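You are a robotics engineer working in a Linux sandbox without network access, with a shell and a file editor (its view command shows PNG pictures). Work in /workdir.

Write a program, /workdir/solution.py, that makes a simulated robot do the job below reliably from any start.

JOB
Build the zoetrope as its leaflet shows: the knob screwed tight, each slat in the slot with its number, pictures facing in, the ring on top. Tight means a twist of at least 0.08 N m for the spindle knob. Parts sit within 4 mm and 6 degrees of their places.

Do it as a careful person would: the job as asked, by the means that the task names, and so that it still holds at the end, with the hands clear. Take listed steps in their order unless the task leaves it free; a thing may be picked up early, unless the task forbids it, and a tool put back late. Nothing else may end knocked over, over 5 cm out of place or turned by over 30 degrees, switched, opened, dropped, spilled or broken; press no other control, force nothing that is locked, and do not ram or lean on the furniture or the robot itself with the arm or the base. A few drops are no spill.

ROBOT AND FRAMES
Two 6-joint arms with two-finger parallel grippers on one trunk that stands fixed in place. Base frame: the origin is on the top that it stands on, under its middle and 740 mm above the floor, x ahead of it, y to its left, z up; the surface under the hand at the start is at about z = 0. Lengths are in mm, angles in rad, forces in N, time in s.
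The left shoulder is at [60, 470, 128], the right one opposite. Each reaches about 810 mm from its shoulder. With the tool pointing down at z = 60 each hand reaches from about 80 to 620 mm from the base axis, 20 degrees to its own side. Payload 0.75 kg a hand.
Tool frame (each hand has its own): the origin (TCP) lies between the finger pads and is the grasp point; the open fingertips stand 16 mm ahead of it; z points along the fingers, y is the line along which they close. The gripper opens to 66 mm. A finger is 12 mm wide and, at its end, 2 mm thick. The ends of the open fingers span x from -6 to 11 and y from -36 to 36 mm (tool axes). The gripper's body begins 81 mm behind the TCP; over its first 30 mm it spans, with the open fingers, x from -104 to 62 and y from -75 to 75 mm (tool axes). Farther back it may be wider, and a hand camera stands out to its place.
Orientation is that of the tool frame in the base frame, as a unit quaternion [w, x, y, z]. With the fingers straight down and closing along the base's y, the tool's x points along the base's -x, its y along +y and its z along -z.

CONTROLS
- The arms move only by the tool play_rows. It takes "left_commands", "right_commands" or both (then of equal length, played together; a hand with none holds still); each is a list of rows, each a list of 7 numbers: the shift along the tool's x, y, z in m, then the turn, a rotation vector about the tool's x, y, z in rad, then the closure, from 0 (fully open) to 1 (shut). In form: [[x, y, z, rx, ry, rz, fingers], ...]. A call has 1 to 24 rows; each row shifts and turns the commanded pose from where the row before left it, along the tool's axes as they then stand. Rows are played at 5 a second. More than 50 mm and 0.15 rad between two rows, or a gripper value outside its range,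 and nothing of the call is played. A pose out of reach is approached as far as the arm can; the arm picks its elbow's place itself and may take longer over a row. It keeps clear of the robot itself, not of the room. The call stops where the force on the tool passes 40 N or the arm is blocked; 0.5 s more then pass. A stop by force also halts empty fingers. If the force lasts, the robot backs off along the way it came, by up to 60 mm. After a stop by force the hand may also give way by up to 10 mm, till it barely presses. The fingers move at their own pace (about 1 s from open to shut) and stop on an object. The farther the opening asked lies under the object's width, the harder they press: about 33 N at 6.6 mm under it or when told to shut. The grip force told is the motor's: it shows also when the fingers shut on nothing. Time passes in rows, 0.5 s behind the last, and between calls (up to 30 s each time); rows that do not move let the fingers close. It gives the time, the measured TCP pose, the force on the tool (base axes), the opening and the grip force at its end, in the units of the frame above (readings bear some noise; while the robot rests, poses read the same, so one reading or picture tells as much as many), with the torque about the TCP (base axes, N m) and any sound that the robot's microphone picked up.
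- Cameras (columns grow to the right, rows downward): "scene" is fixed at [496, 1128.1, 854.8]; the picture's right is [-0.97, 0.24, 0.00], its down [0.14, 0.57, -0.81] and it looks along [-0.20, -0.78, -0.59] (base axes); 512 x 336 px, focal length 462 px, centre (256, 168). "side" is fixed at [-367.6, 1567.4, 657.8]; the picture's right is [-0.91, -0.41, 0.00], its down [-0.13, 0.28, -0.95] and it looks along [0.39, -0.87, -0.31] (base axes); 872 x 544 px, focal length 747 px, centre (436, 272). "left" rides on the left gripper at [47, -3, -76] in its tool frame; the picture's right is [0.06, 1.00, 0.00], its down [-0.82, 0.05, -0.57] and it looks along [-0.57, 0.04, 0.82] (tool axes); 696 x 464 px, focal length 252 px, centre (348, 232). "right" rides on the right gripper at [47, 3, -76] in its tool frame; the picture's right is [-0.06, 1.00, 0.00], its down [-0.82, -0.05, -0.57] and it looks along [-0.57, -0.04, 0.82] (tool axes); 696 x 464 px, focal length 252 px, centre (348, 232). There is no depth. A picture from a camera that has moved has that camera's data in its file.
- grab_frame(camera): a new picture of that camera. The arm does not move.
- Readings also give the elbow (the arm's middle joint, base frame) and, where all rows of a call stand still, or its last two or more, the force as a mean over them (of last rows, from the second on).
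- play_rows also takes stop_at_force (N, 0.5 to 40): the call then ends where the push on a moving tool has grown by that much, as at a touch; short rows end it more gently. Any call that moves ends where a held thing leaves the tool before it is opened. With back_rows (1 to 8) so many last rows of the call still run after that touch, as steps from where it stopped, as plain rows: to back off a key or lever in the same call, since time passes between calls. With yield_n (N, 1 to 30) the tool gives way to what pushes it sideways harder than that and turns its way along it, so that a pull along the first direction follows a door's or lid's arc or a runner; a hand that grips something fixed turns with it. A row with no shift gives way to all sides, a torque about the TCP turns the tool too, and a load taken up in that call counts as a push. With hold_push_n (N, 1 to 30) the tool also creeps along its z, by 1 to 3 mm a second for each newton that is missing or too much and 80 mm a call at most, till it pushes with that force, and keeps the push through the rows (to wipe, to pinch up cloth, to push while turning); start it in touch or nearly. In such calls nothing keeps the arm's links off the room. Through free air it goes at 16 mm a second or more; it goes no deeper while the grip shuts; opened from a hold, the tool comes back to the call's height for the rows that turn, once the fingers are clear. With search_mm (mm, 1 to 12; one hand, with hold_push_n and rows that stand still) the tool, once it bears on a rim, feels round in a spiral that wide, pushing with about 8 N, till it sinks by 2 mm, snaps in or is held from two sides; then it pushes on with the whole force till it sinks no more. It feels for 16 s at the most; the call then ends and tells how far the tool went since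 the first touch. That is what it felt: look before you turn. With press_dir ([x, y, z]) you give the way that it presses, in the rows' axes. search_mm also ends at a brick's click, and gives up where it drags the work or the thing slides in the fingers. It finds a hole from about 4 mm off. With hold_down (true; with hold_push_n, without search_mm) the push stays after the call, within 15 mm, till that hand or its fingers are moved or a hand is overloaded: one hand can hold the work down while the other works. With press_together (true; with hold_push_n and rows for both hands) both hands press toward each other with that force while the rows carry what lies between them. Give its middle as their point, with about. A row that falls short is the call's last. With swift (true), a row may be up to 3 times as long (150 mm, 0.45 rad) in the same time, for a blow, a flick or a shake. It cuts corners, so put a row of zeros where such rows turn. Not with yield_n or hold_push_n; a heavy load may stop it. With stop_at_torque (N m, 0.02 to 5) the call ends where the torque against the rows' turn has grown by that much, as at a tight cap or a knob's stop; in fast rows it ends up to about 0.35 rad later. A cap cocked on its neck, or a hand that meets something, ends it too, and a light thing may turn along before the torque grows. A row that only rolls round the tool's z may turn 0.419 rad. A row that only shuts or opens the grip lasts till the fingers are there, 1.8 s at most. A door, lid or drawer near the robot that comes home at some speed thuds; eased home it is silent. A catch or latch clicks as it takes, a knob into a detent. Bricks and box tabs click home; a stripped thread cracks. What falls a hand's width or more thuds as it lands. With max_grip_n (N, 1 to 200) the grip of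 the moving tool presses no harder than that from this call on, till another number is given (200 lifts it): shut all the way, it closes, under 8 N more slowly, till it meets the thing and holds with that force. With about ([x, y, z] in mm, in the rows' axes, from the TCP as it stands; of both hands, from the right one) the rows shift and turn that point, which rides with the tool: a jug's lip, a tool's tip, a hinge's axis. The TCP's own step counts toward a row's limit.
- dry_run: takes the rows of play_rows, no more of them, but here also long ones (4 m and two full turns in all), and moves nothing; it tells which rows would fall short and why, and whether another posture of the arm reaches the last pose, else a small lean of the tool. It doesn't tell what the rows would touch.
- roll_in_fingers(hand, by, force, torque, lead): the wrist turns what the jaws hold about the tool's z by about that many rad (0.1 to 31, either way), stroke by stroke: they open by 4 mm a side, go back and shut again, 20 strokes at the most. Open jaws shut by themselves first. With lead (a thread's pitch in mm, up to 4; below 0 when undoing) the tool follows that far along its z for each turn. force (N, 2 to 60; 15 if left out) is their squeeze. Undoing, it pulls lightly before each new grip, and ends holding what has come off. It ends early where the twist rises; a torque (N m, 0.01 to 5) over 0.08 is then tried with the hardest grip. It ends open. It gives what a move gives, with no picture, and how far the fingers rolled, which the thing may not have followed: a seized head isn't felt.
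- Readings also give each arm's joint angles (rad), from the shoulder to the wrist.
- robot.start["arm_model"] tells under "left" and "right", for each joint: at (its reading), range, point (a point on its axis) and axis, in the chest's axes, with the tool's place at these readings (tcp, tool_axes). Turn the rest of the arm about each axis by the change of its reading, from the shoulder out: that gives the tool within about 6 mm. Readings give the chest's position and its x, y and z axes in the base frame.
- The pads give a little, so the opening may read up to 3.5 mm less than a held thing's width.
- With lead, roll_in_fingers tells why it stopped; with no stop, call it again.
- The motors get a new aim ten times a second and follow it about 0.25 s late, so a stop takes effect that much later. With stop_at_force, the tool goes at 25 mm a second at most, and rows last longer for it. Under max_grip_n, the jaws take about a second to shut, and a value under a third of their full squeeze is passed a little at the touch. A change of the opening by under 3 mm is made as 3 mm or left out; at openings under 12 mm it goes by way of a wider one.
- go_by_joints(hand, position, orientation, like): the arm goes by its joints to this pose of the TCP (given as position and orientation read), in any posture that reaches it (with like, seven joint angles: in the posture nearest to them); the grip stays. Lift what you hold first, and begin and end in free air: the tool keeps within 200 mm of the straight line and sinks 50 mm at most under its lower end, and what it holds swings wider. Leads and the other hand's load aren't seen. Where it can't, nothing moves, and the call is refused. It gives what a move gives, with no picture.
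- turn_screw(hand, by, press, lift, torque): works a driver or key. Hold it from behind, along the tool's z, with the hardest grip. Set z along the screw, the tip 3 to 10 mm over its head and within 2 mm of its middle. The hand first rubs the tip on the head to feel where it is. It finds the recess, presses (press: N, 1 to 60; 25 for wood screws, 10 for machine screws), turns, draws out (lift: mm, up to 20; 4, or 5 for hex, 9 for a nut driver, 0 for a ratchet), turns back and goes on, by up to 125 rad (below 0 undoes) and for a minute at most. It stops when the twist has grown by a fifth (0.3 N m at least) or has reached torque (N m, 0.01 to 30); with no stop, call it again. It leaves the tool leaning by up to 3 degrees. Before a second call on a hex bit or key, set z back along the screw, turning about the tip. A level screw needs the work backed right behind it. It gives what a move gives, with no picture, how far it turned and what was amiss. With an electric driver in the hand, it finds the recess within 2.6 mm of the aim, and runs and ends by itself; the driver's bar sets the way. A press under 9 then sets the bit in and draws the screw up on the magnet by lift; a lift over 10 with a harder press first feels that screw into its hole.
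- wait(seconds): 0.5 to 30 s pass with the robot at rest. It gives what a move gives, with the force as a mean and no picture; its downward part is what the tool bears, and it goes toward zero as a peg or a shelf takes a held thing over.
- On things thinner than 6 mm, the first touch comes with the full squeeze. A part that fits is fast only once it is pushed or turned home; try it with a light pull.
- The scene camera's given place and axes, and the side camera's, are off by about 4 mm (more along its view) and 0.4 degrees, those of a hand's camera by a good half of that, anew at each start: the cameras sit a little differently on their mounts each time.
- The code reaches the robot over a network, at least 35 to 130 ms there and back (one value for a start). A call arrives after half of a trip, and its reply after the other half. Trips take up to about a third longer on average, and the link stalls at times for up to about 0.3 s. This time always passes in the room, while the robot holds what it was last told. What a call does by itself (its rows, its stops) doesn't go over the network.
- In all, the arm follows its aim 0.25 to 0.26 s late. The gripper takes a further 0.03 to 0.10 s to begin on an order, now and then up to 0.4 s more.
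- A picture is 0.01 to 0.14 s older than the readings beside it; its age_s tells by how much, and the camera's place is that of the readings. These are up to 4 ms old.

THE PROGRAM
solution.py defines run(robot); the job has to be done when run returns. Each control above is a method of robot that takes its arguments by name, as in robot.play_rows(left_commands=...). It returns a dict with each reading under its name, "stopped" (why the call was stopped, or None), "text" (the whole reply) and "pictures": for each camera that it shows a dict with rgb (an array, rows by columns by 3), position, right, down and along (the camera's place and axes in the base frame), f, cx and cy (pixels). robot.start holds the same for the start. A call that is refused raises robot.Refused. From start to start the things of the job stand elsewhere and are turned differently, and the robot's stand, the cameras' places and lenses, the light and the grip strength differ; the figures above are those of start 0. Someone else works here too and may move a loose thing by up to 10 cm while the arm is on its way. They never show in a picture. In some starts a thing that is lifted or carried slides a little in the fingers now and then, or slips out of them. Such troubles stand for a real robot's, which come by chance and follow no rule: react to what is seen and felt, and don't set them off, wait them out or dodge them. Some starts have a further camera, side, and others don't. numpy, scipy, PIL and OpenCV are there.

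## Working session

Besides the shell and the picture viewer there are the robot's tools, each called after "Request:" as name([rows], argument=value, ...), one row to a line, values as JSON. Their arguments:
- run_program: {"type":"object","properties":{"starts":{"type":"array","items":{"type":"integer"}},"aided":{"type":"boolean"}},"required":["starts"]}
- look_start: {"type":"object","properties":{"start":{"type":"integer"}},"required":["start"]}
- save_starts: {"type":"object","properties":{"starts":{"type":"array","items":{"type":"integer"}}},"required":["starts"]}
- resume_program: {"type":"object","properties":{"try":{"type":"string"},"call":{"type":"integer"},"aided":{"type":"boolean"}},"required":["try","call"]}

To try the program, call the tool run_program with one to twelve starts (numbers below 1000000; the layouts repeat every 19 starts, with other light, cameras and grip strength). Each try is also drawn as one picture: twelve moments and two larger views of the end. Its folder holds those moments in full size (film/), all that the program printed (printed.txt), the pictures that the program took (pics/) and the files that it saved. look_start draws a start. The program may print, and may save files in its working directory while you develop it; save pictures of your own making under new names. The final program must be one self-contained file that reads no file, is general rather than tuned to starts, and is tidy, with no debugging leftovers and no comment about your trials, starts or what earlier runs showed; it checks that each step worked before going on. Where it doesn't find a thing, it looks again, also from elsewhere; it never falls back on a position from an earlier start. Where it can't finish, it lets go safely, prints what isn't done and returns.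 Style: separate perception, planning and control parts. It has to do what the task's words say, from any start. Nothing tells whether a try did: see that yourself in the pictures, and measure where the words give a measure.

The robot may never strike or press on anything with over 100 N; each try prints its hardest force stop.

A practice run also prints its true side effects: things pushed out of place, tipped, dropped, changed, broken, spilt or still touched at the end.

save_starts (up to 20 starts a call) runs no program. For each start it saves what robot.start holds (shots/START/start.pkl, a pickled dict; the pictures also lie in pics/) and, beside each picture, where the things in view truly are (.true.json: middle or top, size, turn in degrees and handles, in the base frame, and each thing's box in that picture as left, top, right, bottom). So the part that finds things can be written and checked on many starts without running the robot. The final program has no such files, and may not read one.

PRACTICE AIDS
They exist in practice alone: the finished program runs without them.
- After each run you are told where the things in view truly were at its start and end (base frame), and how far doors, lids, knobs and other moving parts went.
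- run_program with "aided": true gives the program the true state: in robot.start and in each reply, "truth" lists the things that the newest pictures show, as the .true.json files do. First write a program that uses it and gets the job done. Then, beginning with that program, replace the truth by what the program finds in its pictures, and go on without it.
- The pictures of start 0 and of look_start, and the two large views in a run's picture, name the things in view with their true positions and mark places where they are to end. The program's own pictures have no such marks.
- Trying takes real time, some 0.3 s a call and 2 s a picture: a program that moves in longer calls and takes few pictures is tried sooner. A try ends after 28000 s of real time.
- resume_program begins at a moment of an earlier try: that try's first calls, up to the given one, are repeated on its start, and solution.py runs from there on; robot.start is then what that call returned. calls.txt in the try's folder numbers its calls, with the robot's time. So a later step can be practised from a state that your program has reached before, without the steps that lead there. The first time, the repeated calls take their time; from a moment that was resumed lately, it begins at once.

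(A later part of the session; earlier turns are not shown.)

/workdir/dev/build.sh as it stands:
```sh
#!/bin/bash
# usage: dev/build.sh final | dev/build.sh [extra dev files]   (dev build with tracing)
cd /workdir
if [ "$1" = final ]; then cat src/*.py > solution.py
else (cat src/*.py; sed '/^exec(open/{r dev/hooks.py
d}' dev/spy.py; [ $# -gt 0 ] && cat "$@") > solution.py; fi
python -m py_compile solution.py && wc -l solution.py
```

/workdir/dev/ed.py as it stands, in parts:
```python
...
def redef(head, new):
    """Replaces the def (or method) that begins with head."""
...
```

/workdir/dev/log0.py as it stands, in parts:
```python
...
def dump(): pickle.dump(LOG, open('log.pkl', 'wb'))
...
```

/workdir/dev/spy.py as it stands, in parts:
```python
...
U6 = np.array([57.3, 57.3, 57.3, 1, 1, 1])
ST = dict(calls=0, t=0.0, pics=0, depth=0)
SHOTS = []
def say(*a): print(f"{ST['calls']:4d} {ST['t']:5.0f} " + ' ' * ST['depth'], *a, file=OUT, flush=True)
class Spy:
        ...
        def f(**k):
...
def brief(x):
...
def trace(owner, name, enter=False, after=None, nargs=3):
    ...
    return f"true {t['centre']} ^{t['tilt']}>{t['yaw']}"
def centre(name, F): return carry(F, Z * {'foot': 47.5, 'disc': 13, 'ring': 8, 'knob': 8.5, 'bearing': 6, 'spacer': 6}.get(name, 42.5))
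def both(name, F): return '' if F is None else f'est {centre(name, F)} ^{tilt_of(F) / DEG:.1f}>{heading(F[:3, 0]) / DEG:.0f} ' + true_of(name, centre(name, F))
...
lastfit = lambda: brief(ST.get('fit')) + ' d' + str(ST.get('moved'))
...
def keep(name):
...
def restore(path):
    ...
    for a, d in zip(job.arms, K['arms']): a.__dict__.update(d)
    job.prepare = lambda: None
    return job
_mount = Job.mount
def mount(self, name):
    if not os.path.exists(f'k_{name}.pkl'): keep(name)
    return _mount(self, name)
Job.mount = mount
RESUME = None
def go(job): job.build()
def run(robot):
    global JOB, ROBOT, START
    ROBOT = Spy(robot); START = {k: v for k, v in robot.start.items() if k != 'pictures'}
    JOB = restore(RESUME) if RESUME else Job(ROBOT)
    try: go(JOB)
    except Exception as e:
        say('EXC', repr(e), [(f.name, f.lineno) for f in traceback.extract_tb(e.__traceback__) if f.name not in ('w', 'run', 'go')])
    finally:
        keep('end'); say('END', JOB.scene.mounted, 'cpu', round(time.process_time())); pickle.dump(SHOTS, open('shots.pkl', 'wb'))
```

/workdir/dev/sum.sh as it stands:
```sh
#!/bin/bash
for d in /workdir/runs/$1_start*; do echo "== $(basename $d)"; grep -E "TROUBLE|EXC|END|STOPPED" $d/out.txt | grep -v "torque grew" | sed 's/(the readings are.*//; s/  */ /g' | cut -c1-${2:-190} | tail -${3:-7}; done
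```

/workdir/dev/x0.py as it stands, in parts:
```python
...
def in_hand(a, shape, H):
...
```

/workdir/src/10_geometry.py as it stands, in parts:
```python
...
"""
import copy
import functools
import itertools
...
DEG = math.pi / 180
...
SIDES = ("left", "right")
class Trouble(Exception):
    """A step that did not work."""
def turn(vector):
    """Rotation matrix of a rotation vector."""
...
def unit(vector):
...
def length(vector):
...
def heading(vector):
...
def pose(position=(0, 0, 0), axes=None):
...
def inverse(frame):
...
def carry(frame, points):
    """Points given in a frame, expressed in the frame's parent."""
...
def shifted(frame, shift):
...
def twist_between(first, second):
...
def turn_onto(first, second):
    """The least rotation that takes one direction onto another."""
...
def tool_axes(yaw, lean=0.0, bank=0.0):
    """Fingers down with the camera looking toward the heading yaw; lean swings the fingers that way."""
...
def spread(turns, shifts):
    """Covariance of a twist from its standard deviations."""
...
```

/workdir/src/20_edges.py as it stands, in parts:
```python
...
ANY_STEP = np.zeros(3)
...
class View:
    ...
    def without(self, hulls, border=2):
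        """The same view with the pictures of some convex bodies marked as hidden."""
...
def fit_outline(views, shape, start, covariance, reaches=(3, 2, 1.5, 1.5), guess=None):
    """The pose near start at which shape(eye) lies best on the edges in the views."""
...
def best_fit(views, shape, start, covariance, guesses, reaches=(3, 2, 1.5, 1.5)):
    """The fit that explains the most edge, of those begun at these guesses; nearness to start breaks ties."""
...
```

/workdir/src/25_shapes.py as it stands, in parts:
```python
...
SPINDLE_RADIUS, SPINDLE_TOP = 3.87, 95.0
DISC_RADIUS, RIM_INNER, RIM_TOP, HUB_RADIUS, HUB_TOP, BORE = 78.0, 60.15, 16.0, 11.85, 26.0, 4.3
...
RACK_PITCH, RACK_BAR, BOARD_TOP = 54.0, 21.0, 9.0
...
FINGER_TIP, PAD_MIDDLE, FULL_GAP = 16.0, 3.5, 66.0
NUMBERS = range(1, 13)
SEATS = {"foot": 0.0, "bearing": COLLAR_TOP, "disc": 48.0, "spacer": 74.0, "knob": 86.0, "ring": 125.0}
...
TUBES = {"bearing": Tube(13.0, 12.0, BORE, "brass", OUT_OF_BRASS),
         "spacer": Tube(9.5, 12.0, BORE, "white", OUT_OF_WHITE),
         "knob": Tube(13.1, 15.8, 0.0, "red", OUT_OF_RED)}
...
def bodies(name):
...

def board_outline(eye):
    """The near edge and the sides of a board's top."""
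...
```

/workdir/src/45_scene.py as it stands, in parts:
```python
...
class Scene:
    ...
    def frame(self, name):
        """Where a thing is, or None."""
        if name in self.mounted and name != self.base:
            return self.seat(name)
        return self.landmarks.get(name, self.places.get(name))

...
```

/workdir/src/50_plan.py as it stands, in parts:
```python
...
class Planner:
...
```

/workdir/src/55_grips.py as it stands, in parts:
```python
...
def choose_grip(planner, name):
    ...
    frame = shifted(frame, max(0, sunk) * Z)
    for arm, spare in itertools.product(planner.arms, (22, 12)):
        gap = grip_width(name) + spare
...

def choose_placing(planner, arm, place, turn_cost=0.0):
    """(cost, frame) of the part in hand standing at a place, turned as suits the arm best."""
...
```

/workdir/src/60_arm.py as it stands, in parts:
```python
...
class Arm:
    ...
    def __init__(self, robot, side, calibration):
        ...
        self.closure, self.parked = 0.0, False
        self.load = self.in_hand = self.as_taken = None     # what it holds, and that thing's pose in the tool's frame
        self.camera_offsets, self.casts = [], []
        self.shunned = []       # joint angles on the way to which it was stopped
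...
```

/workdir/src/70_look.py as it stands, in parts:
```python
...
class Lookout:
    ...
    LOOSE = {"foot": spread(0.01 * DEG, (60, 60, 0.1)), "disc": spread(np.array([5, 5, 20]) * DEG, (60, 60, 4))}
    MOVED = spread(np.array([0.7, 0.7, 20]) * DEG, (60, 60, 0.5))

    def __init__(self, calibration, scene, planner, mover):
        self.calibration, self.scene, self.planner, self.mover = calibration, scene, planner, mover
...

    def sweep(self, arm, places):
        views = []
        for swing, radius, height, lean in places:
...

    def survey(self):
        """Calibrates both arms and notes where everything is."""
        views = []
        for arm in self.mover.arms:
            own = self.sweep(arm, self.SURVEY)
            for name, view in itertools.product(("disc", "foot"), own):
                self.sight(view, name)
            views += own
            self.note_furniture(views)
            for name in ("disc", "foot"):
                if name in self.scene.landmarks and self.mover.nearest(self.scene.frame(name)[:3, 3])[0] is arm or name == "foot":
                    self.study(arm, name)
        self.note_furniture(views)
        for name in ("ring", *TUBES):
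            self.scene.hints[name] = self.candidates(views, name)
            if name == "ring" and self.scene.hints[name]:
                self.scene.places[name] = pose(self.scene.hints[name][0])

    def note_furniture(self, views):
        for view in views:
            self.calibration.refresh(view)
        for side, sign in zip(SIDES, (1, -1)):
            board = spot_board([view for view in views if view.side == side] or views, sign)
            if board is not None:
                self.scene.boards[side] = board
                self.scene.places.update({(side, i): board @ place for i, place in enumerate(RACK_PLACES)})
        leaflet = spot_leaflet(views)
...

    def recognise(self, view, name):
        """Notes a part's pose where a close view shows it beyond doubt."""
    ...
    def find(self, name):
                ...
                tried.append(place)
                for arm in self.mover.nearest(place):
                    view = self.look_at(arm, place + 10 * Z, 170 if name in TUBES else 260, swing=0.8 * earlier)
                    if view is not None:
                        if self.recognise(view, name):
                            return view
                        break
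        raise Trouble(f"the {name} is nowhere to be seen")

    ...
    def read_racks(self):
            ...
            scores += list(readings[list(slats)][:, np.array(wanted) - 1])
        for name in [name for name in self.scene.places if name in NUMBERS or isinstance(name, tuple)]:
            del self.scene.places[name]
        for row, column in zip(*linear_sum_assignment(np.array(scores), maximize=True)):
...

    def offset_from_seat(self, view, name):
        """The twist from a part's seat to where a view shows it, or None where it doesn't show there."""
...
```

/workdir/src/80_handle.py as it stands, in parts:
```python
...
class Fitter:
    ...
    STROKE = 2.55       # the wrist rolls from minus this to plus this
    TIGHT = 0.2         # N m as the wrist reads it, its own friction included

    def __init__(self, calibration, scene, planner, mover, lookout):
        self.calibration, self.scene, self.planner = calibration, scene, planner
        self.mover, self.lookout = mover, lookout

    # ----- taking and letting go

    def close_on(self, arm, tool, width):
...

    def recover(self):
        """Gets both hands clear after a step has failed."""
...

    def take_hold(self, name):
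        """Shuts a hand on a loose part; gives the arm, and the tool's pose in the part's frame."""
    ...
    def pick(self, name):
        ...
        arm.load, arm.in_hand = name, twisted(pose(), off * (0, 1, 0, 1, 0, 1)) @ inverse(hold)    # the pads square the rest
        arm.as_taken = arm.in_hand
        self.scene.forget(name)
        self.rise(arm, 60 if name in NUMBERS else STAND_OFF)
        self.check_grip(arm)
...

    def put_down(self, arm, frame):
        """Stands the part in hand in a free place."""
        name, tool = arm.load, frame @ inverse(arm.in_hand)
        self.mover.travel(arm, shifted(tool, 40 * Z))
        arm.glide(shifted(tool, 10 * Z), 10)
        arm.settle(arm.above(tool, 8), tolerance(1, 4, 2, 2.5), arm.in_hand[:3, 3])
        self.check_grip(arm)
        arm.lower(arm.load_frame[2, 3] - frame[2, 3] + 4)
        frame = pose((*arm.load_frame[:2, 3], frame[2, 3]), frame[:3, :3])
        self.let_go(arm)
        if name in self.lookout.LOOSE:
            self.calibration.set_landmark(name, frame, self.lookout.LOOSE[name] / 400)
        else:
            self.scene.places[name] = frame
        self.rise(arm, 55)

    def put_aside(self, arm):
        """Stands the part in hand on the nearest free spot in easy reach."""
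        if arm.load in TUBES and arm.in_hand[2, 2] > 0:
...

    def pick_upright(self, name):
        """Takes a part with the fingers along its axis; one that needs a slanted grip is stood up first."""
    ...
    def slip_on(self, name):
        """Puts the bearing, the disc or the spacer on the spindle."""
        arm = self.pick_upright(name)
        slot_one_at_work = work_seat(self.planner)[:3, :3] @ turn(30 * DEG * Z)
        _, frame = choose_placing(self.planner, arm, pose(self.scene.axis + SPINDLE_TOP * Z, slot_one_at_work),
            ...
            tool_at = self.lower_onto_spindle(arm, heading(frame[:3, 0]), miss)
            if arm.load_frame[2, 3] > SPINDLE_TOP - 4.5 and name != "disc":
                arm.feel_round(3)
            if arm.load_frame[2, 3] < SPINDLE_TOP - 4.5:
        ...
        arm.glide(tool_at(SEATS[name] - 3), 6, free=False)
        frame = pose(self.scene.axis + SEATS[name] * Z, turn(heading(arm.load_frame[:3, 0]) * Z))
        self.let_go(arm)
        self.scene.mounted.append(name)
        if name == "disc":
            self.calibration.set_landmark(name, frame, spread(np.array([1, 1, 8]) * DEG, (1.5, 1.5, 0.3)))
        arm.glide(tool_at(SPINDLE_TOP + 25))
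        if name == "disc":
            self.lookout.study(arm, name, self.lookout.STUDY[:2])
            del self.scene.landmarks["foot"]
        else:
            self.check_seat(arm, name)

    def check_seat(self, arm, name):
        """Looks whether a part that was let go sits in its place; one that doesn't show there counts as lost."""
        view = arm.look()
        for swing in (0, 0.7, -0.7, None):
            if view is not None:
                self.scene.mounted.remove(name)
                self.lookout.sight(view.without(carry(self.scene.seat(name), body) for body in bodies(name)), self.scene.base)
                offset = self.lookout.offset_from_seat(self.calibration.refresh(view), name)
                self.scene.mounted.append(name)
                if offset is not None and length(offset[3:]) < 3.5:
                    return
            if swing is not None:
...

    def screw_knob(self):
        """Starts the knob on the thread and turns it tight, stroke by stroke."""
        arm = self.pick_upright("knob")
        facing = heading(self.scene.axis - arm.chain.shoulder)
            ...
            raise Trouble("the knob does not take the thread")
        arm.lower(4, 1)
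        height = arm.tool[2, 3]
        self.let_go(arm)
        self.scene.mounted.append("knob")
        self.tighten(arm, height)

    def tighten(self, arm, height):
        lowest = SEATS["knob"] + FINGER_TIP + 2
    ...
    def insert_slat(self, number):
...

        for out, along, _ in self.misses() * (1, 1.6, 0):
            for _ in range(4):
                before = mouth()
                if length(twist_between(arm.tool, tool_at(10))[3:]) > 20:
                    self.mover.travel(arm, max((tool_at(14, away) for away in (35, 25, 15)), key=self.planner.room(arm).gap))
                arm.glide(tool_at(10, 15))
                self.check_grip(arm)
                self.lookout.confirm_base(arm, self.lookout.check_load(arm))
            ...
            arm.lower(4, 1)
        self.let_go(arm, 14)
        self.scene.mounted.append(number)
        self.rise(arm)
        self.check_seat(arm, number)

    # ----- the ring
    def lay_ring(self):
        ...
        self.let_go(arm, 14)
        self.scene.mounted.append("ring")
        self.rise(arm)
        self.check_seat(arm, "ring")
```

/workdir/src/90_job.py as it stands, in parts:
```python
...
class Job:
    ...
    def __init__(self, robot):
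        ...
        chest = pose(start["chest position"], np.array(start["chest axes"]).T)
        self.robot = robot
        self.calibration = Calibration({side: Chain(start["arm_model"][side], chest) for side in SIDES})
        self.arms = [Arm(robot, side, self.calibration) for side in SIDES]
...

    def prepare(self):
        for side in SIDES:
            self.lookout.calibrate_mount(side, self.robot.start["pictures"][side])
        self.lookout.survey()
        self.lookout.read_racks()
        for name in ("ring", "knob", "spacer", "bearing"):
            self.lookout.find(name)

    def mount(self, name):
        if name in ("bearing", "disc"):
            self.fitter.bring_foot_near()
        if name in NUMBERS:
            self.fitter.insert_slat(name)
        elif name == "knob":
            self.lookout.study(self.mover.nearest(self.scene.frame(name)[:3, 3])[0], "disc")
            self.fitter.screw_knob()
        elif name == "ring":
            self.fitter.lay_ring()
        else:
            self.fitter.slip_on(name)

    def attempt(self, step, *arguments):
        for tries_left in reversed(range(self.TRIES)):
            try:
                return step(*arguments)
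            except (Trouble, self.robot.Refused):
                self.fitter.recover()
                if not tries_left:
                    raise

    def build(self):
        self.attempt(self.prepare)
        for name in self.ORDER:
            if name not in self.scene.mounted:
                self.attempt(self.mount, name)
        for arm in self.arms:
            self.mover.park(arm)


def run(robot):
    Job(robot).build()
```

```bash
cd /workdir && python - <<'E'
import sys; sys.path.insert(0,'dev'); from ed import *

# ---------------- Lookout
sub('''    def sweep(self, arm, places):
''','''    def look_by_nearest(self, point, distance, swing):
        """A view of a point from the nearest free hand that can get one, or None."""
        views = (self.look_at(arm, point, distance, swing=swing) for arm in self.mover.nearest(point))
        return next((view for view in views if view is not None), None)

    def sweep(self, arm, places):
''')
redef('    def survey(self):','''
    def survey(self):
        """Calibrates both arms and notes where everything is."""
        views = []
        for arm in self.mover.arms:
            for places in (self.SURVEY, self.FURTHER):
                own = self.sweep(arm, places)
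                for name, view in itertools.product(("disc", "foot"), own):
                    self.sight(view, name)
                views += own
                self.note_furniture(views)
                if arm.side in self.scene.boards:
                    break
            else:
                raise Trouble(f"the {arm.side} rack is nowhere to be seen")
            if "disc" in self.scene.landmarks and self.mover.nearest(self.scene.frame("disc")[:3, 3])[0] is arm:
                self.study(arm, "disc")
            self.study(arm, "foot")
        self.note_furniture(views)
        if "disc" not in self.scene.landmarks:
            self.find("disc")
        for name in ("ring", *TUBES):
            self.scene.hints[name] = self.candidates(views, name)
            if name == "ring" and self.scene.hints[name]:
                self.scene.places[name] = pose(self.scene.hints[name][0])
''')
redef('    def recognise(self, view, name):','''
    def likeliest(self, view, name):
        """How well the best match for the ring or a small part explains a close view, and its frame."""
        best = 0, None
        for place in [] if view is None else self.candidates([view], name)[:3]:
            if name == "ring":
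                fit = fit_outline([view], ring_outline, pose(place), spread(4 * DEG, (6, 6, 5)), (8, 5, 3, 2, 1.5))
                best = fit.share * min(1, fit.count / 100), fit.pose
            elif length(place - view.eye) < 280 and best[0] < self.SURE:
                best = max(best, fit_tube(view, TUBES[name], place), key=lambda option: option[0])
        return best

    def recognise(self, name, place, swing):
        """Looks at a place from close by, and again from another side if in doubt. Gives the view if the thing is there."""
        distance = 170 if name in TUBES else 260
        view = self.look_by_nearest(place + 10 * Z, distance, swing)
        if name in self.LOOSE:
            return view if view is not None and self.sight(view, name) else None
        score, frame = self.likeliest(view, name)
        if self.LIKELY < score < self.SURE:
            first, view = frame, self.look_by_nearest(frame[:3, 3], distance, swing - 1.1)
            score, frame = self.likeliest(view, name)
            if score > self.LIKELY and length(middle_of(name, frame) - middle_of(name, first)) < 5:
                score = self.SURE
        if score < self.SURE:
            return None
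        self.scene.places[name] = frame
        for side, board in self.scene.boards.items():
            self.scene.boards[side] = fit_outline([view.without(self.scene.hulls())], board_outline, board,
                                                  spread((1e-4, 1e-4, 0.5 * DEG), (3, 3, 0.1)), (8, 5, 3, 2)).pose
        return view
''')
sub('''    MOVED = spread(np.array([0.7, 0.7, 20]) * DEG, (60, 60, 0.5))
''','''    MOVED = spread(np.array([0.7, 0.7, 20]) * DEG, (60, 60, 0.5))
    LIKELY, SURE = 0.45, 0.75       # the share of a part's outline that a picture bears out
''')
sub('''                for arm in self.mover.nearest(place):
                    view = self.look_at(arm, place + 10 * Z, 170 if name in TUBES else 260, swing=0.8 * earlier)
                    if view is not None:
                        if self.recognise(view, name):
                            return view
                        break
''','''                view = self.recognise(name, place, 0.8 * earlier)
                if view is not None:
                    return view
''')
sub('''def board_outline(eye):''','''def middle_of(name, frame):
    return carry(frame, np.concatenate(bodies(name)).mean(0))


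def board_outline(eye):''')
sub('''        for name in [name for name in self.scene.places if name in NUMBERS or isinstance(name, tuple)]:
''','''        if not frames:
            raise Trouble("no hand can look at the racks")
        for name in [name for name in self.scene.places if name in NUMBERS or isinstance(name, tuple)]:
''')
redef('    def offset_from_seat(self, view, name):','''
    # ----- what is mounted

    def fit_at_seat(self, view, name):
        seat, shape = self.scene.seat(name), self.scene.shape(name)
        if name in TUBES:
            covariance = spread(1 * DEG, (1, 1, 3))
            shape = functools.partial(tube_outline, tube=TUBES[name]._replace(contrast=ANY_STEP))
            if TUBES[name].bore:
                view = view.without([self.scene.axis + drum(BORE, SEATS[name] + TUBES[name].height, SPINDLE_TOP, 8)])
        else:
            covariance = spread(3 * DEG, (3, 3, 5)) if name == "ring" else spread(np.array([2, 2, 1]) * DEG, (1, 1, 3))
        return best_fit([view], shape, seat, covariance, [shifted(seat, rise * Z) for rise in (0, 4, 8)], (5, 3, 2, 1.5))

    def offset_from_seat(self, arm, name, allowed):
        """The shift from a part's seat to where it shows, or None. It looks from more sides while that seems too much."""
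        offsets = []
        for swing in (None, 0, 0.7, -0.7):
            middle = middle_of(name, self.scene.seat(name))
            view = arm.look() if swing is None else self.look_at(arm, middle, 200, swing=swing, lean=25 * DEG)
            if view is not None:
                self.sight(view, self.scene.base)
                fit = self.fit_at_seat(self.calibration.refresh(view), name)
                if fit.share > self.LIKELY and fit.count > 10:
                    offsets.append(middle_of(name, fit.pose) - middle_of(name, self.scene.seat(name)))
                    if length(offsets[-1]) < allowed:
                        return offsets[-1]
        return np.median(offsets, 0) if len(offsets) > 1 else None
''')

# ---------------- planning
sub('''def choose_placing(''','''def choose_centring(planner, offset):
    """The grip on the ring, where it belongs, whose fingers close along its offset and so push it back."""
    seat, best = planner.scene.seat("ring"), (math.inf, None)
    gap = grip_width("ring") + 14 + 2 * length(offset)
    options = [(20 * (tool[:3, 0] @ unit(offset)) ** 2, tool, STAND_OFF * Z) for _, tool in grips("ring", seat)]
    for arm in planner.arms:
        cost, tool = planner.best_pose(arm, options, planner.room(arm, gap, planner.scene.mounted, other_hand=False))
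        if cost < best[0]:
            best = cost, Grip(arm, inverse(seat) @ tool, gap)
    if best[1] is None:
        raise Trouble("no hand can centre the ring")
    return best[1]


def choose_placing(''')

# ---------------- Fitter
redef('    def check_seat(self, arm, name):','''
    def check_seat(self, arm, name):
        """Looks whether a part that was let go sits in its place; one that doesn't counts as loose again."""
        offset = self.lookout.offset_from_seat(arm, name, self.SEATED)
        if offset is None or length(offset) > self.SEATED:
            self.scene.mounted.remove(name)
            self.scene.hints[name] = [self.scene.axis]
            if offset is not None and name != "knob":
                self.scene.places[name] = shifted(self.scene.seat(name), offset)
            raise Trouble(f"the {title(name)} does not sit in its place")
''')
sub('''    TIGHT = 0.2         # N m as the wrist reads it, its own friction included
''','''    TIGHT = 0.2         # N m as the wrist reads it, its own friction included
    SEATED = 3.5        # how far from its seat a part may show
    CENTRED = 2.0       # the same for the ring, which has play on the slats
''')
sub('''            if arm.load_frame[2, 3] > SPINDLE_TOP - 4.5 and name != "disc":
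''','''            if SPINDLE_TOP - 4.5 < arm.load_frame[2, 3] < SPINDLE_TOP - 1.5:
                arm.lower(10)
            if arm.load_frame[2, 3] > SPINDLE_TOP - 4.5 and name != "disc":
''')
sub('''        for out, along, _ in self.misses() * (1, 1.6, 0):
            for _ in range(4):
                before = mouth()
                if length(twist_between(arm.tool, tool_at(10))[3:]) > 20:
                    self.mover.travel(arm, max((tool_at(14, away) for away in (35, 25, 15)), key=self.planner.room(arm).gap))
                arm.glide(tool_at(10, 15))
''','''        for attempt, (out, along, _) in enumerate(self.misses() * (1, 1.6, 0)):
            if attempt in (2, 6):
                self.rise(arm, 80)
                self.lookout.check_slat_face(arm)
                self.mover.park(self.mover.other(arm))
            for _ in range(4):
                before = mouth()
                if length(twist_between(arm.tool, tool_at(10, 10))[3:]) > 20:
                    self.mover.travel(arm, max((tool_at(14, away) for away in (35, 28, 21)), key=self.planner.room(arm).gap))
                arm.glide(tool_at(10, 21))
''')
sub('''        self.scene.mounted.append("ring")
        self.rise(arm)
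        self.check_seat(arm, "ring")''','''        self.scene.mounted.append("ring")
        self.rise(arm)
        self.centre_ring(arm)

    def centre_ring(self, arm):
        for _ in range(3):
            offset = self.lookout.offset_from_seat(arm, "ring", self.CENTRED)
            if offset is None or length(offset[:2]) < self.CENTRED or offset[2] > self.SEATED:
                break
            arm, hold, gap = choose_centring(self.planner, offset * (1, 1, 0))
            arm.set_gap(gap)
            self.mover.travel(arm, shifted(self.scene.seat("ring") @ hold, STAND_OFF * Z))
            if self.close_on(arm, self.scene.seat("ring") @ hold, grip_width("ring")):
                arm.set_gap(gap)
                self.rise(arm)
        self.check_seat(arm, "ring")''')
sub('''        arm.as_taken = arm.in_hand
        self.scene.forget(name)
''','''        arm.as_taken, arm.origin = arm.in_hand, self.scene.frame(name)
        self.scene.forget(name)
''')
sub('''        self.load = self.in_hand = self.as_taken = None     # what it holds, and that thing's pose in the tool's frame
''','''        self.load = self.origin = None          # what it holds, and where that stood
        self.in_hand = self.as_taken = None     # that thing's pose in the tool's frame, now and at first
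''')
redef('    def put_down(self, arm, frame):','''
    def put_down(self, arm, frame):
        """Stands the part in hand in a free place, or a slat in its rack."""
        name, tool = arm.load, frame @ inverse(arm.in_hand)
        clear, across = (RACK_BAR - BOARD_TOP + 6, 0.7) if name in NUMBERS else (8, 2)
        self.mover.travel(arm, shifted(tool, (clear + 32) * Z))
        arm.glide(shifted(tool, (clear + 2) * Z), 10)
        arm.settle(arm.above(tool, clear), tolerance(1, 2 * across, across, 2.5), arm.in_hand[:3, 3])
        self.check_grip(arm)
        arm.lower(arm.load_frame[2, 3] - frame[2, 3] + 4)
        frame = pose((*arm.load_frame[:2, 3], frame[2, 3]), frame[:3, :3])
        self.let_go(arm)
        if name in self.lookout.LOOSE:
            self.calibration.set_landmark(name, frame, self.lookout.LOOSE[name] / 400)
        else:
            self.scene.places[name] = frame
        self.rise(arm, 55)
''')
sub('''    def pick_upright(self, name):''','''    def put_back(self, arm):
        if arm.load in NUMBERS:
            self.put_down(arm, arm.origin)
        elif arm.load:
            self.put_aside(arm)

    def pick_upright(self, name):''')

# ---------------- Job
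s=open('src/90_job.py').read()
s=s[:s.index('    def prepare(self):')]+'''    def prepare(self):
        self.lookout.survey()
        self.lookout.read_racks()
        for name in ("ring", "knob", "spacer", "bearing"):
            self.lookout.find(name)

    def mount(self, name):
        if name in ("bearing", "disc"):
            self.fitter.bring_foot_near()
        if name in NUMBERS:
            self.fitter.insert_slat(name)
        elif name == "knob":
            self.fitter.screw_knob()
        elif name == "ring":
            self.fitter.lay_ring()
        else:
            self.fitter.slip_on(name)

    def attempt(self, step, *arguments):
        for tries_left in reversed(range(self.TRIES)):
            try:
                return step(*arguments)
            except self.mishaps:
                for arm in self.arms:
                    with contextlib.suppress(*self.mishaps):
                        self.fitter.get_clear(arm)
                if not tries_left:
                    raise

    def build(self):
        for side in SIDES:
            self.lookout.calibrate_mount(side, self.robot.start["pictures"][side])
        self.attempt(self.prepare)
        for name in self.ORDER:
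            self.attempt(self.mount, name)

    def withdraw(self):
        """Puts down what is still held and takes both hands clear."""
        for step, arm in itertools.product((self.fitter.put_back, self.mover.park), self.arms):
            with contextlib.suppress(*self.mishaps):
                self.attempt(step, arm)


def run(robot):
    job = Job(robot)
    try:
        job.build()
        print("The zoetrope is built.")
    except job.mishaps as trouble:
        undone = [title(name) for name in job.ORDER if name not in job.done]
        print(f"Stopped: {trouble}. Not done: {', '.join(undone)}.")
    finally:
        job.withdraw()
'''
s=s.replace("        self.robot = robot\n","        self.robot, self.mishaps, self.done = robot, (Trouble, robot.Refused, ValueError), []\n")
s=s.replace("            self.attempt(self.mount, name)\n","            self.attempt(self.mount, name)\n            self.done.append(name)\n")
open('src/90_job.py','w').write(s)
sub('import copy\n','import contextlib\nimport copy\n')
redef('    def recover(self):','''
    def get_clear(self, arm):
        """Frees a hand after a step has failed."""
        if not arm.load:
            arm.set_gap(min(FULL_GAP, arm.gap + 14))
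        if self.planner.room(arm).gap(arm.tool) < 15:
            self.rise(arm)
''')
E
grep -n "mounted" src/80_handle.py src/90_job.py
```

```text
src/80_handle.py:215:        self.scene.mounted.append(name)
src/80_handle.py:229:            self.scene.mounted.remove(name)
src/80_handle.py:257:        self.scene.mounted.append("knob")
src/80_handle.py:366:        self.scene.mounted.append(number)
src/80_handle.py:401:        self.scene.mounted.append("ring")
```

```bash
cd /workdir && python - <<'E'
import sys; sys.path.insert(0,'dev'); from ed import *
sub('''        self.mover, self.lookout = mover, lookout

    # ----- taking''','''        self.mover, self.lookout = mover, lookout
        self.last_arm = None        # the one that mounted the newest part

    # ----- taking''')
sub('''    def take_hold(self, name):''','''    def leave_mounted(self, arm, spare=16):
        self.last_arm = arm
        self.scene.mounted.append(arm.load)
        self.let_go(arm, spare)

    def take_hold(self, name):''')
sub('''        arm = self.pick_upright(name)
        slot_one_at_work''','''        if "disc" not in self.scene.mounted:
            self.bring_foot_near()
        arm = self.pick_upright(name)
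        slot_one_at_work''')
sub('''        frame = pose(self.scene.axis + SEATS[name] * Z, turn(heading(arm.load_frame[:3, 0]) * Z))
        self.let_go(arm)
        self.scene.mounted.append(name)
        if name == "disc":
            self.calibration.set_landmark(name, frame, spread(np.array([1, 1, 8]) * DEG, (1.5, 1.5, 0.3)))
        arm.glide(tool_at(SPINDLE_TOP + 25))
        if name == "disc":
            self.lookout.study(arm, name, self.lookout.STUDY[:2])
            del self.scene.landmarks["foot"]
        else:
            self.check_seat(arm, name)
''','''        if name == "disc":
            frame = pose(self.scene.axis + SEATS[name] * Z, turn(heading(arm.load_frame[:3, 0]) * Z))
            self.calibration.set_landmark(name, frame, spread(np.array([1, 1, 8]) * DEG, (1.5, 1.5, 0.3)))
        self.leave_mounted(arm)
        arm.glide(tool_at(SPINDLE_TOP + 25))

    def check_disc(self):
        """Has both hands measure the disc in its place, which also readies them for the work on it."""
        self.lookout.study(self.last_arm, "disc", self.lookout.STUDY[:2])
        self.lookout.study(self.mover.other(self.last_arm), "disc")
''')
sub('''    def check_seat(self, arm, name):''','''    def check_seat(self, name):''')
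sub('''self.lookout.offset_from_seat(arm, name, self.SEATED)''','''self.lookout.offset_from_seat(self.last_arm, name, self.SEATED)''')
sub('''    def screw_knob(self):
        """Starts the knob on the thread and turns it tight, stroke by stroke."""
''','''    def start_knob(self):
        """Turns the knob onto the thread, and pulls to feel that it has taken."""
''')
sub('''        arm.lower(4, 1)
        height = arm.tool[2, 3]
        self.let_go(arm)
        self.scene.mounted.append("knob")
        self.tighten(arm, height)
''','''        arm.lower(4, 1)
        self.leave_mounted(arm)
''')
redef('    def tighten(self, arm, height):','''
    def tighten_knob(self):
        """Turns the knob stroke by stroke till the wrist feels it tight."""
        arm, height, wide = self.last_arm, SEATS["knob"] + FINGER_TIP + 2.5, grip_width("knob") + 16
        for _ in range(14):
            arm.set_gap(wide)
            if length(arm.tool[:3, 3] - self.scene.axis - height * Z) > 15:
                self.lookout.confirm_base(arm)
                axes = tool_axes(heading(self.scene.axis - arm.chain.shoulder))
                self.mover.travel(arm, pose(self.scene.axis + (height + STAND_OFF) * Z, axes))
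                arm.set_gap(wide)
            arm.roll(-self.STROKE - arm.aim[5])
            self.calibration.loosen("disc", self.TOUCHED)
            self.lookout.sight(arm.look(), "disc")
            axes = turn_onto(arm.tool[:3, 2], -Z) @ arm.tool[:3, :3]
            arm.settle(pose(self.scene.axis + height * Z, axes), tolerance(0.8, 6, 0.7, 1.5))
            arm.set_gap(0)
            if arm.gap < grip_width("knob") - 5:
                self.scene.mounted.remove("knob")
                raise Trouble("the knob is not on the spindle")
            arm.lower(3, 1)
            if not arm.roll(self.STROKE - arm.aim[5], 0.22, stop_at_torque=0.12) or abs(arm.moment[2]) > 0.12:
                for _ in range(12):
                    arm.roll(0.04)
                    if abs(arm.moment[2]) > self.TIGHT:
                        arm.set_gap(wide)
                        arm.relax()
                        self.rise(arm)
                        self.calibration.loosen("disc", spread(np.array([0.5, 0.5, 20]) * DEG, (1.5, 1.5, 0.1)))
                        return
        raise Trouble("the knob does not get tight")
''')
sub('''        self.let_go(arm, 14)
        self.scene.mounted.append(number)
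        self.rise(arm)
        self.check_seat(arm, number)
''','''        self.leave_mounted(arm, 14)
        self.rise(arm)
''')
sub('''        self.let_go(arm, 14)
        self.scene.mounted.append("ring")
        self.rise(arm)
        self.centre_ring(arm)
''','''        self.leave_mounted(arm, 14)
        self.rise(arm)
''')
redef('    def centre_ring(self, arm):','''
    def centre_ring(self):
        for _ in range(3):
            offset = self.lookout.offset_from_seat(self.last_arm, "ring", self.CENTRED)
            if offset is None or length(offset[:2]) < self.CENTRED or offset[2] > self.SEATED:
                return
            arm, hold, gap = choose_centring(self.planner, offset * (1, 1, 0))
            self.last_arm, tool = arm, self.scene.seat("ring") @ hold
            arm.set_gap(gap)
            self.mover.travel(arm, shifted(tool, STAND_OFF * Z))
            if self.close_on(arm, tool, grip_width("ring")):
                arm.set_gap(gap)
                self.rise(arm)
''')
redef('    def mount(self, name):','''
    def mount(self, name):
        """Puts a part on, unless an earlier try got that far; then secures it and checks it."""
        if name not in self.scene.mounted:
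            if name in NUMBERS:
                self.fitter.insert_slat(name)
            elif name == "knob":
                self.fitter.start_knob()
            elif name == "ring":
                self.fitter.lay_ring()
            else:
                self.fitter.slip_on(name)
        if name == "knob":
            self.fitter.tighten_knob()
        elif name == "ring":
            self.fitter.centre_ring()
        if name == "disc":
            self.fitter.check_disc()
        else:
            self.fitter.check_seat(name)
''')
sub("for arm, spare in itertools.product(planner.arms, (22, 12)):","for arm, spare in itertools.product([arm for arm in planner.arms if not arm.load], (22, 12)):")
sub('''        if name in self.mounted and name != self.base:
            return self.seat(name)''','''        if name in self.mounted and name != self.base:
            return self.seat(name)''')
E
cat > dev/hooks.py <<'E'
for n in ('survey', 'study', 'find', 'confirm_base'): trace(Lookout, n, True)
trace(Lookout, 'read_racks', True, lambda r, s: sorted((k, v[:2, 3].round().tolist()) for k, v in s.scene.places.items() if k in NUMBERS))
trace(Lookout, 'sight', after=lambda r, s, v, n: f'{lastfit()} m{s.calibration.misfit:.0f} ' + both(n, s.scene.landmarks.get(n)) if r else lastfit())
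trace(Lookout, 'candidates', nargs=0)
trace(Lookout, 'likeliest')
trace(Lookout, 'recognise', after=lambda r, s, n, *a: both(n, s.scene.frame(n)))
trace(Lookout, 'refit', after=lambda r, s, v, n: lastfit() + ' ' + both(n, s.scene.frame(n)))
trace(Lookout, 'check_load', after=lambda r, s, a, *o: lastfit() + ' slid ' + str(twist_between(a.as_taken, a.in_hand) * U6) + both(a.load, a.load_frame))
trace(Lookout, 'check_slat_face', after=lambda r, s, a: lastfit() + ' ' + both(a.load, a.load_frame))
trace(Lookout, 'fit_at_seat', after=lambda r, s, v, n: lastfit() + ' ' + both(n, ST['fit'].pose))
trace(None, 'choose_grip', after=lambda r, p, n: 'tool ' + brief(p.scene.frame(n) @ r.hold @ pose(axes=np.diag([-1, 1, -1]))))
trace(None, 'choose_centring')
for n in ('pick', 'put_down', 'put_aside', 'bring_foot_near', 'slip_on', 'check_seat', 'start_knob', 'tighten_knob', 'insert_slat', 'lay_ring', 'centre_ring', 'bring_slot_round'): trace(Fitter, n, True)
trace(Fitter, 'close_on', nargs=2, after=lambda r, s, a, t, w: f'gap {a.gap} off {twist_between(t, a.tool) * U6}')
trace(Fitter, 'swing_round')
_settle = Arm.settle
def settle(self, tool, tol, point=(0, 0, 0), *a, **k):
    n = ST['calls']; r = _settle(self, tool, tol, point, *a, **k)
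    if not r: say('settle failed', ST['calls'] - n, twist_between(tool @ pose(point), self.tool @ pose(point)) * U6)
    return r
Arm.settle = settle
_lower = Arm.lower
def lower(self, depth, *a, **k):
    z = self.tool[2, 3]; r = _lower(self, depth, *a, **k)
    if self.load: say('lower %.1f went %.1f' % (depth, z - self.tool[2, 3]), self.load_frame[:3, 3] - JOB.scene.axis, 'gap', self.gap)
    return r
Arm.lower = lower
trace(Arm, 'feel_round', after=lambda r, a, w: a.load_frame[:3, 3] - JOB.scene.axis)
trace(Arm, 'roll', after=lambda r, a, *x: 'j5 %.2f z %.1f mz %.2f' % (a.joints[5], a.tool[2, 3], a.moment[2]))
_attempt = Job.attempt
def attempt(self, step, *a):
    def traced(*a):
        try: return step(*a)
        except Exception as e:
            say('EXC', repr(e), [(f.name, f.lineno) for f in traceback.extract_tb(e.__traceback__) if f.name not in ('w', 'traced')]); raise
    return _attempt(self, traced, *a)
Job.attempt = attempt
E
python - <<'E'
s=open('/workdir/dev/spy.py').read()
s=s[:s.index('_mount = Job.mount')]+'''_mount = Job.mount
def mount(self, name):
    if RESUME and name in self.scene.mounted and name not in ST.setdefault('begun', set()): return
    ST.setdefault('begun', set()).add(name)
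    if not os.path.exists(f'k_{name}.pkl'): keep(name)
    return _mount(self, name)
Job.mount = mount
RESUME = None
_run, _Job = run, Job
def run(robot):
    global JOB, ROBOT, START, Job
    ROBOT = Spy(robot); START = {k: v for k, v in robot.start.items() if k != 'pictures'}
    JOB = restore(RESUME) if RESUME else Job(ROBOT)
    Job = lambda robot: JOB
    try: _run(ROBOT)
    except Exception as e:
        say('CRASH', repr(e), [(f.name, f.lineno) for f in traceback.extract_tb(e.__traceback__) if f.name not in ('w', 'run')])
    finally:
        Job = _Job; keep('end'); say('END', JOB.scene.mounted, 'cpu', round(time.process_time())); pickle.dump(SHOTS, open('shots.pkl', 'wb'))
'''
s=s.replace("job.prepare = lambda: None","job.prepare = lambda: None; job.lookout.calibrate_mount = lambda *a: None; START['pictures'] = dict(left=0, right=0); job.fitter.last_arm = job.arms[1]")
s=s.replace("'knob': 8.5","'knob': 8.0")
open('/workdir/dev/spy.py','w').write(s)
E
sed -i 's/TROUBLE|EXC|END|STOPPED/TROUBLE|CRASH|ValueError|Refused|END|STOPPED/' dev/sum.sh; dev/build.sh; sed -n '/def slip_on/,/def check_disc/p' src/80_handle.py
```

```text
2602 solution.py
    def slip_on(self, name):
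        """Puts the bearing, the disc or the spacer on the spindle."""
        if "disc" not in self.scene.mounted:
            self.bring_foot_near()
        arm = self.pick_upright(name)
        slot_one_at_work = work_seat(self.planner)[:3, :3] @ turn(30 * DEG * Z)
        _, frame = choose_placing(self.planner, arm, pose(self.scene.axis + SPINDLE_TOP * Z, slot_one_at_work),
                                  0.8 if name == "disc" else 0)
        if frame is None:
            raise Trouble("the spindle is out of reach")
        for miss in self.misses():
            tool_at = self.lower_onto_spindle(arm, heading(frame[:3, 0]), miss)
            if SPINDLE_TOP - 4.5 < arm.load_frame[2, 3] < SPINDLE_TOP - 1.5:
                arm.lower(10)
            if arm.load_frame[2, 3] > SPINDLE_TOP - 4.5 and name != "disc":
                arm.feel_round(3)
            if arm.load_frame[2, 3] < SPINDLE_TOP - 4.5:
                break
            self.rise(arm, 14)
        else:
            raise Trouble(f"the {name} does not go onto the spindle")
        arm.glide(tool_at(SEATS[name] - 3), 6, free=False)
        if name == "disc":
            frame = pose(self.scene.axis + SEATS[name] * Z, turn(heading(arm.load_frame[:3, 0]) * Z))
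            self.calibration.set_landmark(name, frame, spread(np.array([1, 1, 8]) * DEG, (1.5, 1.5, 0.3)))
        self.leave_mounted(arm)
        arm.glide(tool_at(SPINDLE_TOP + 25))

    def check_disc(self):
```

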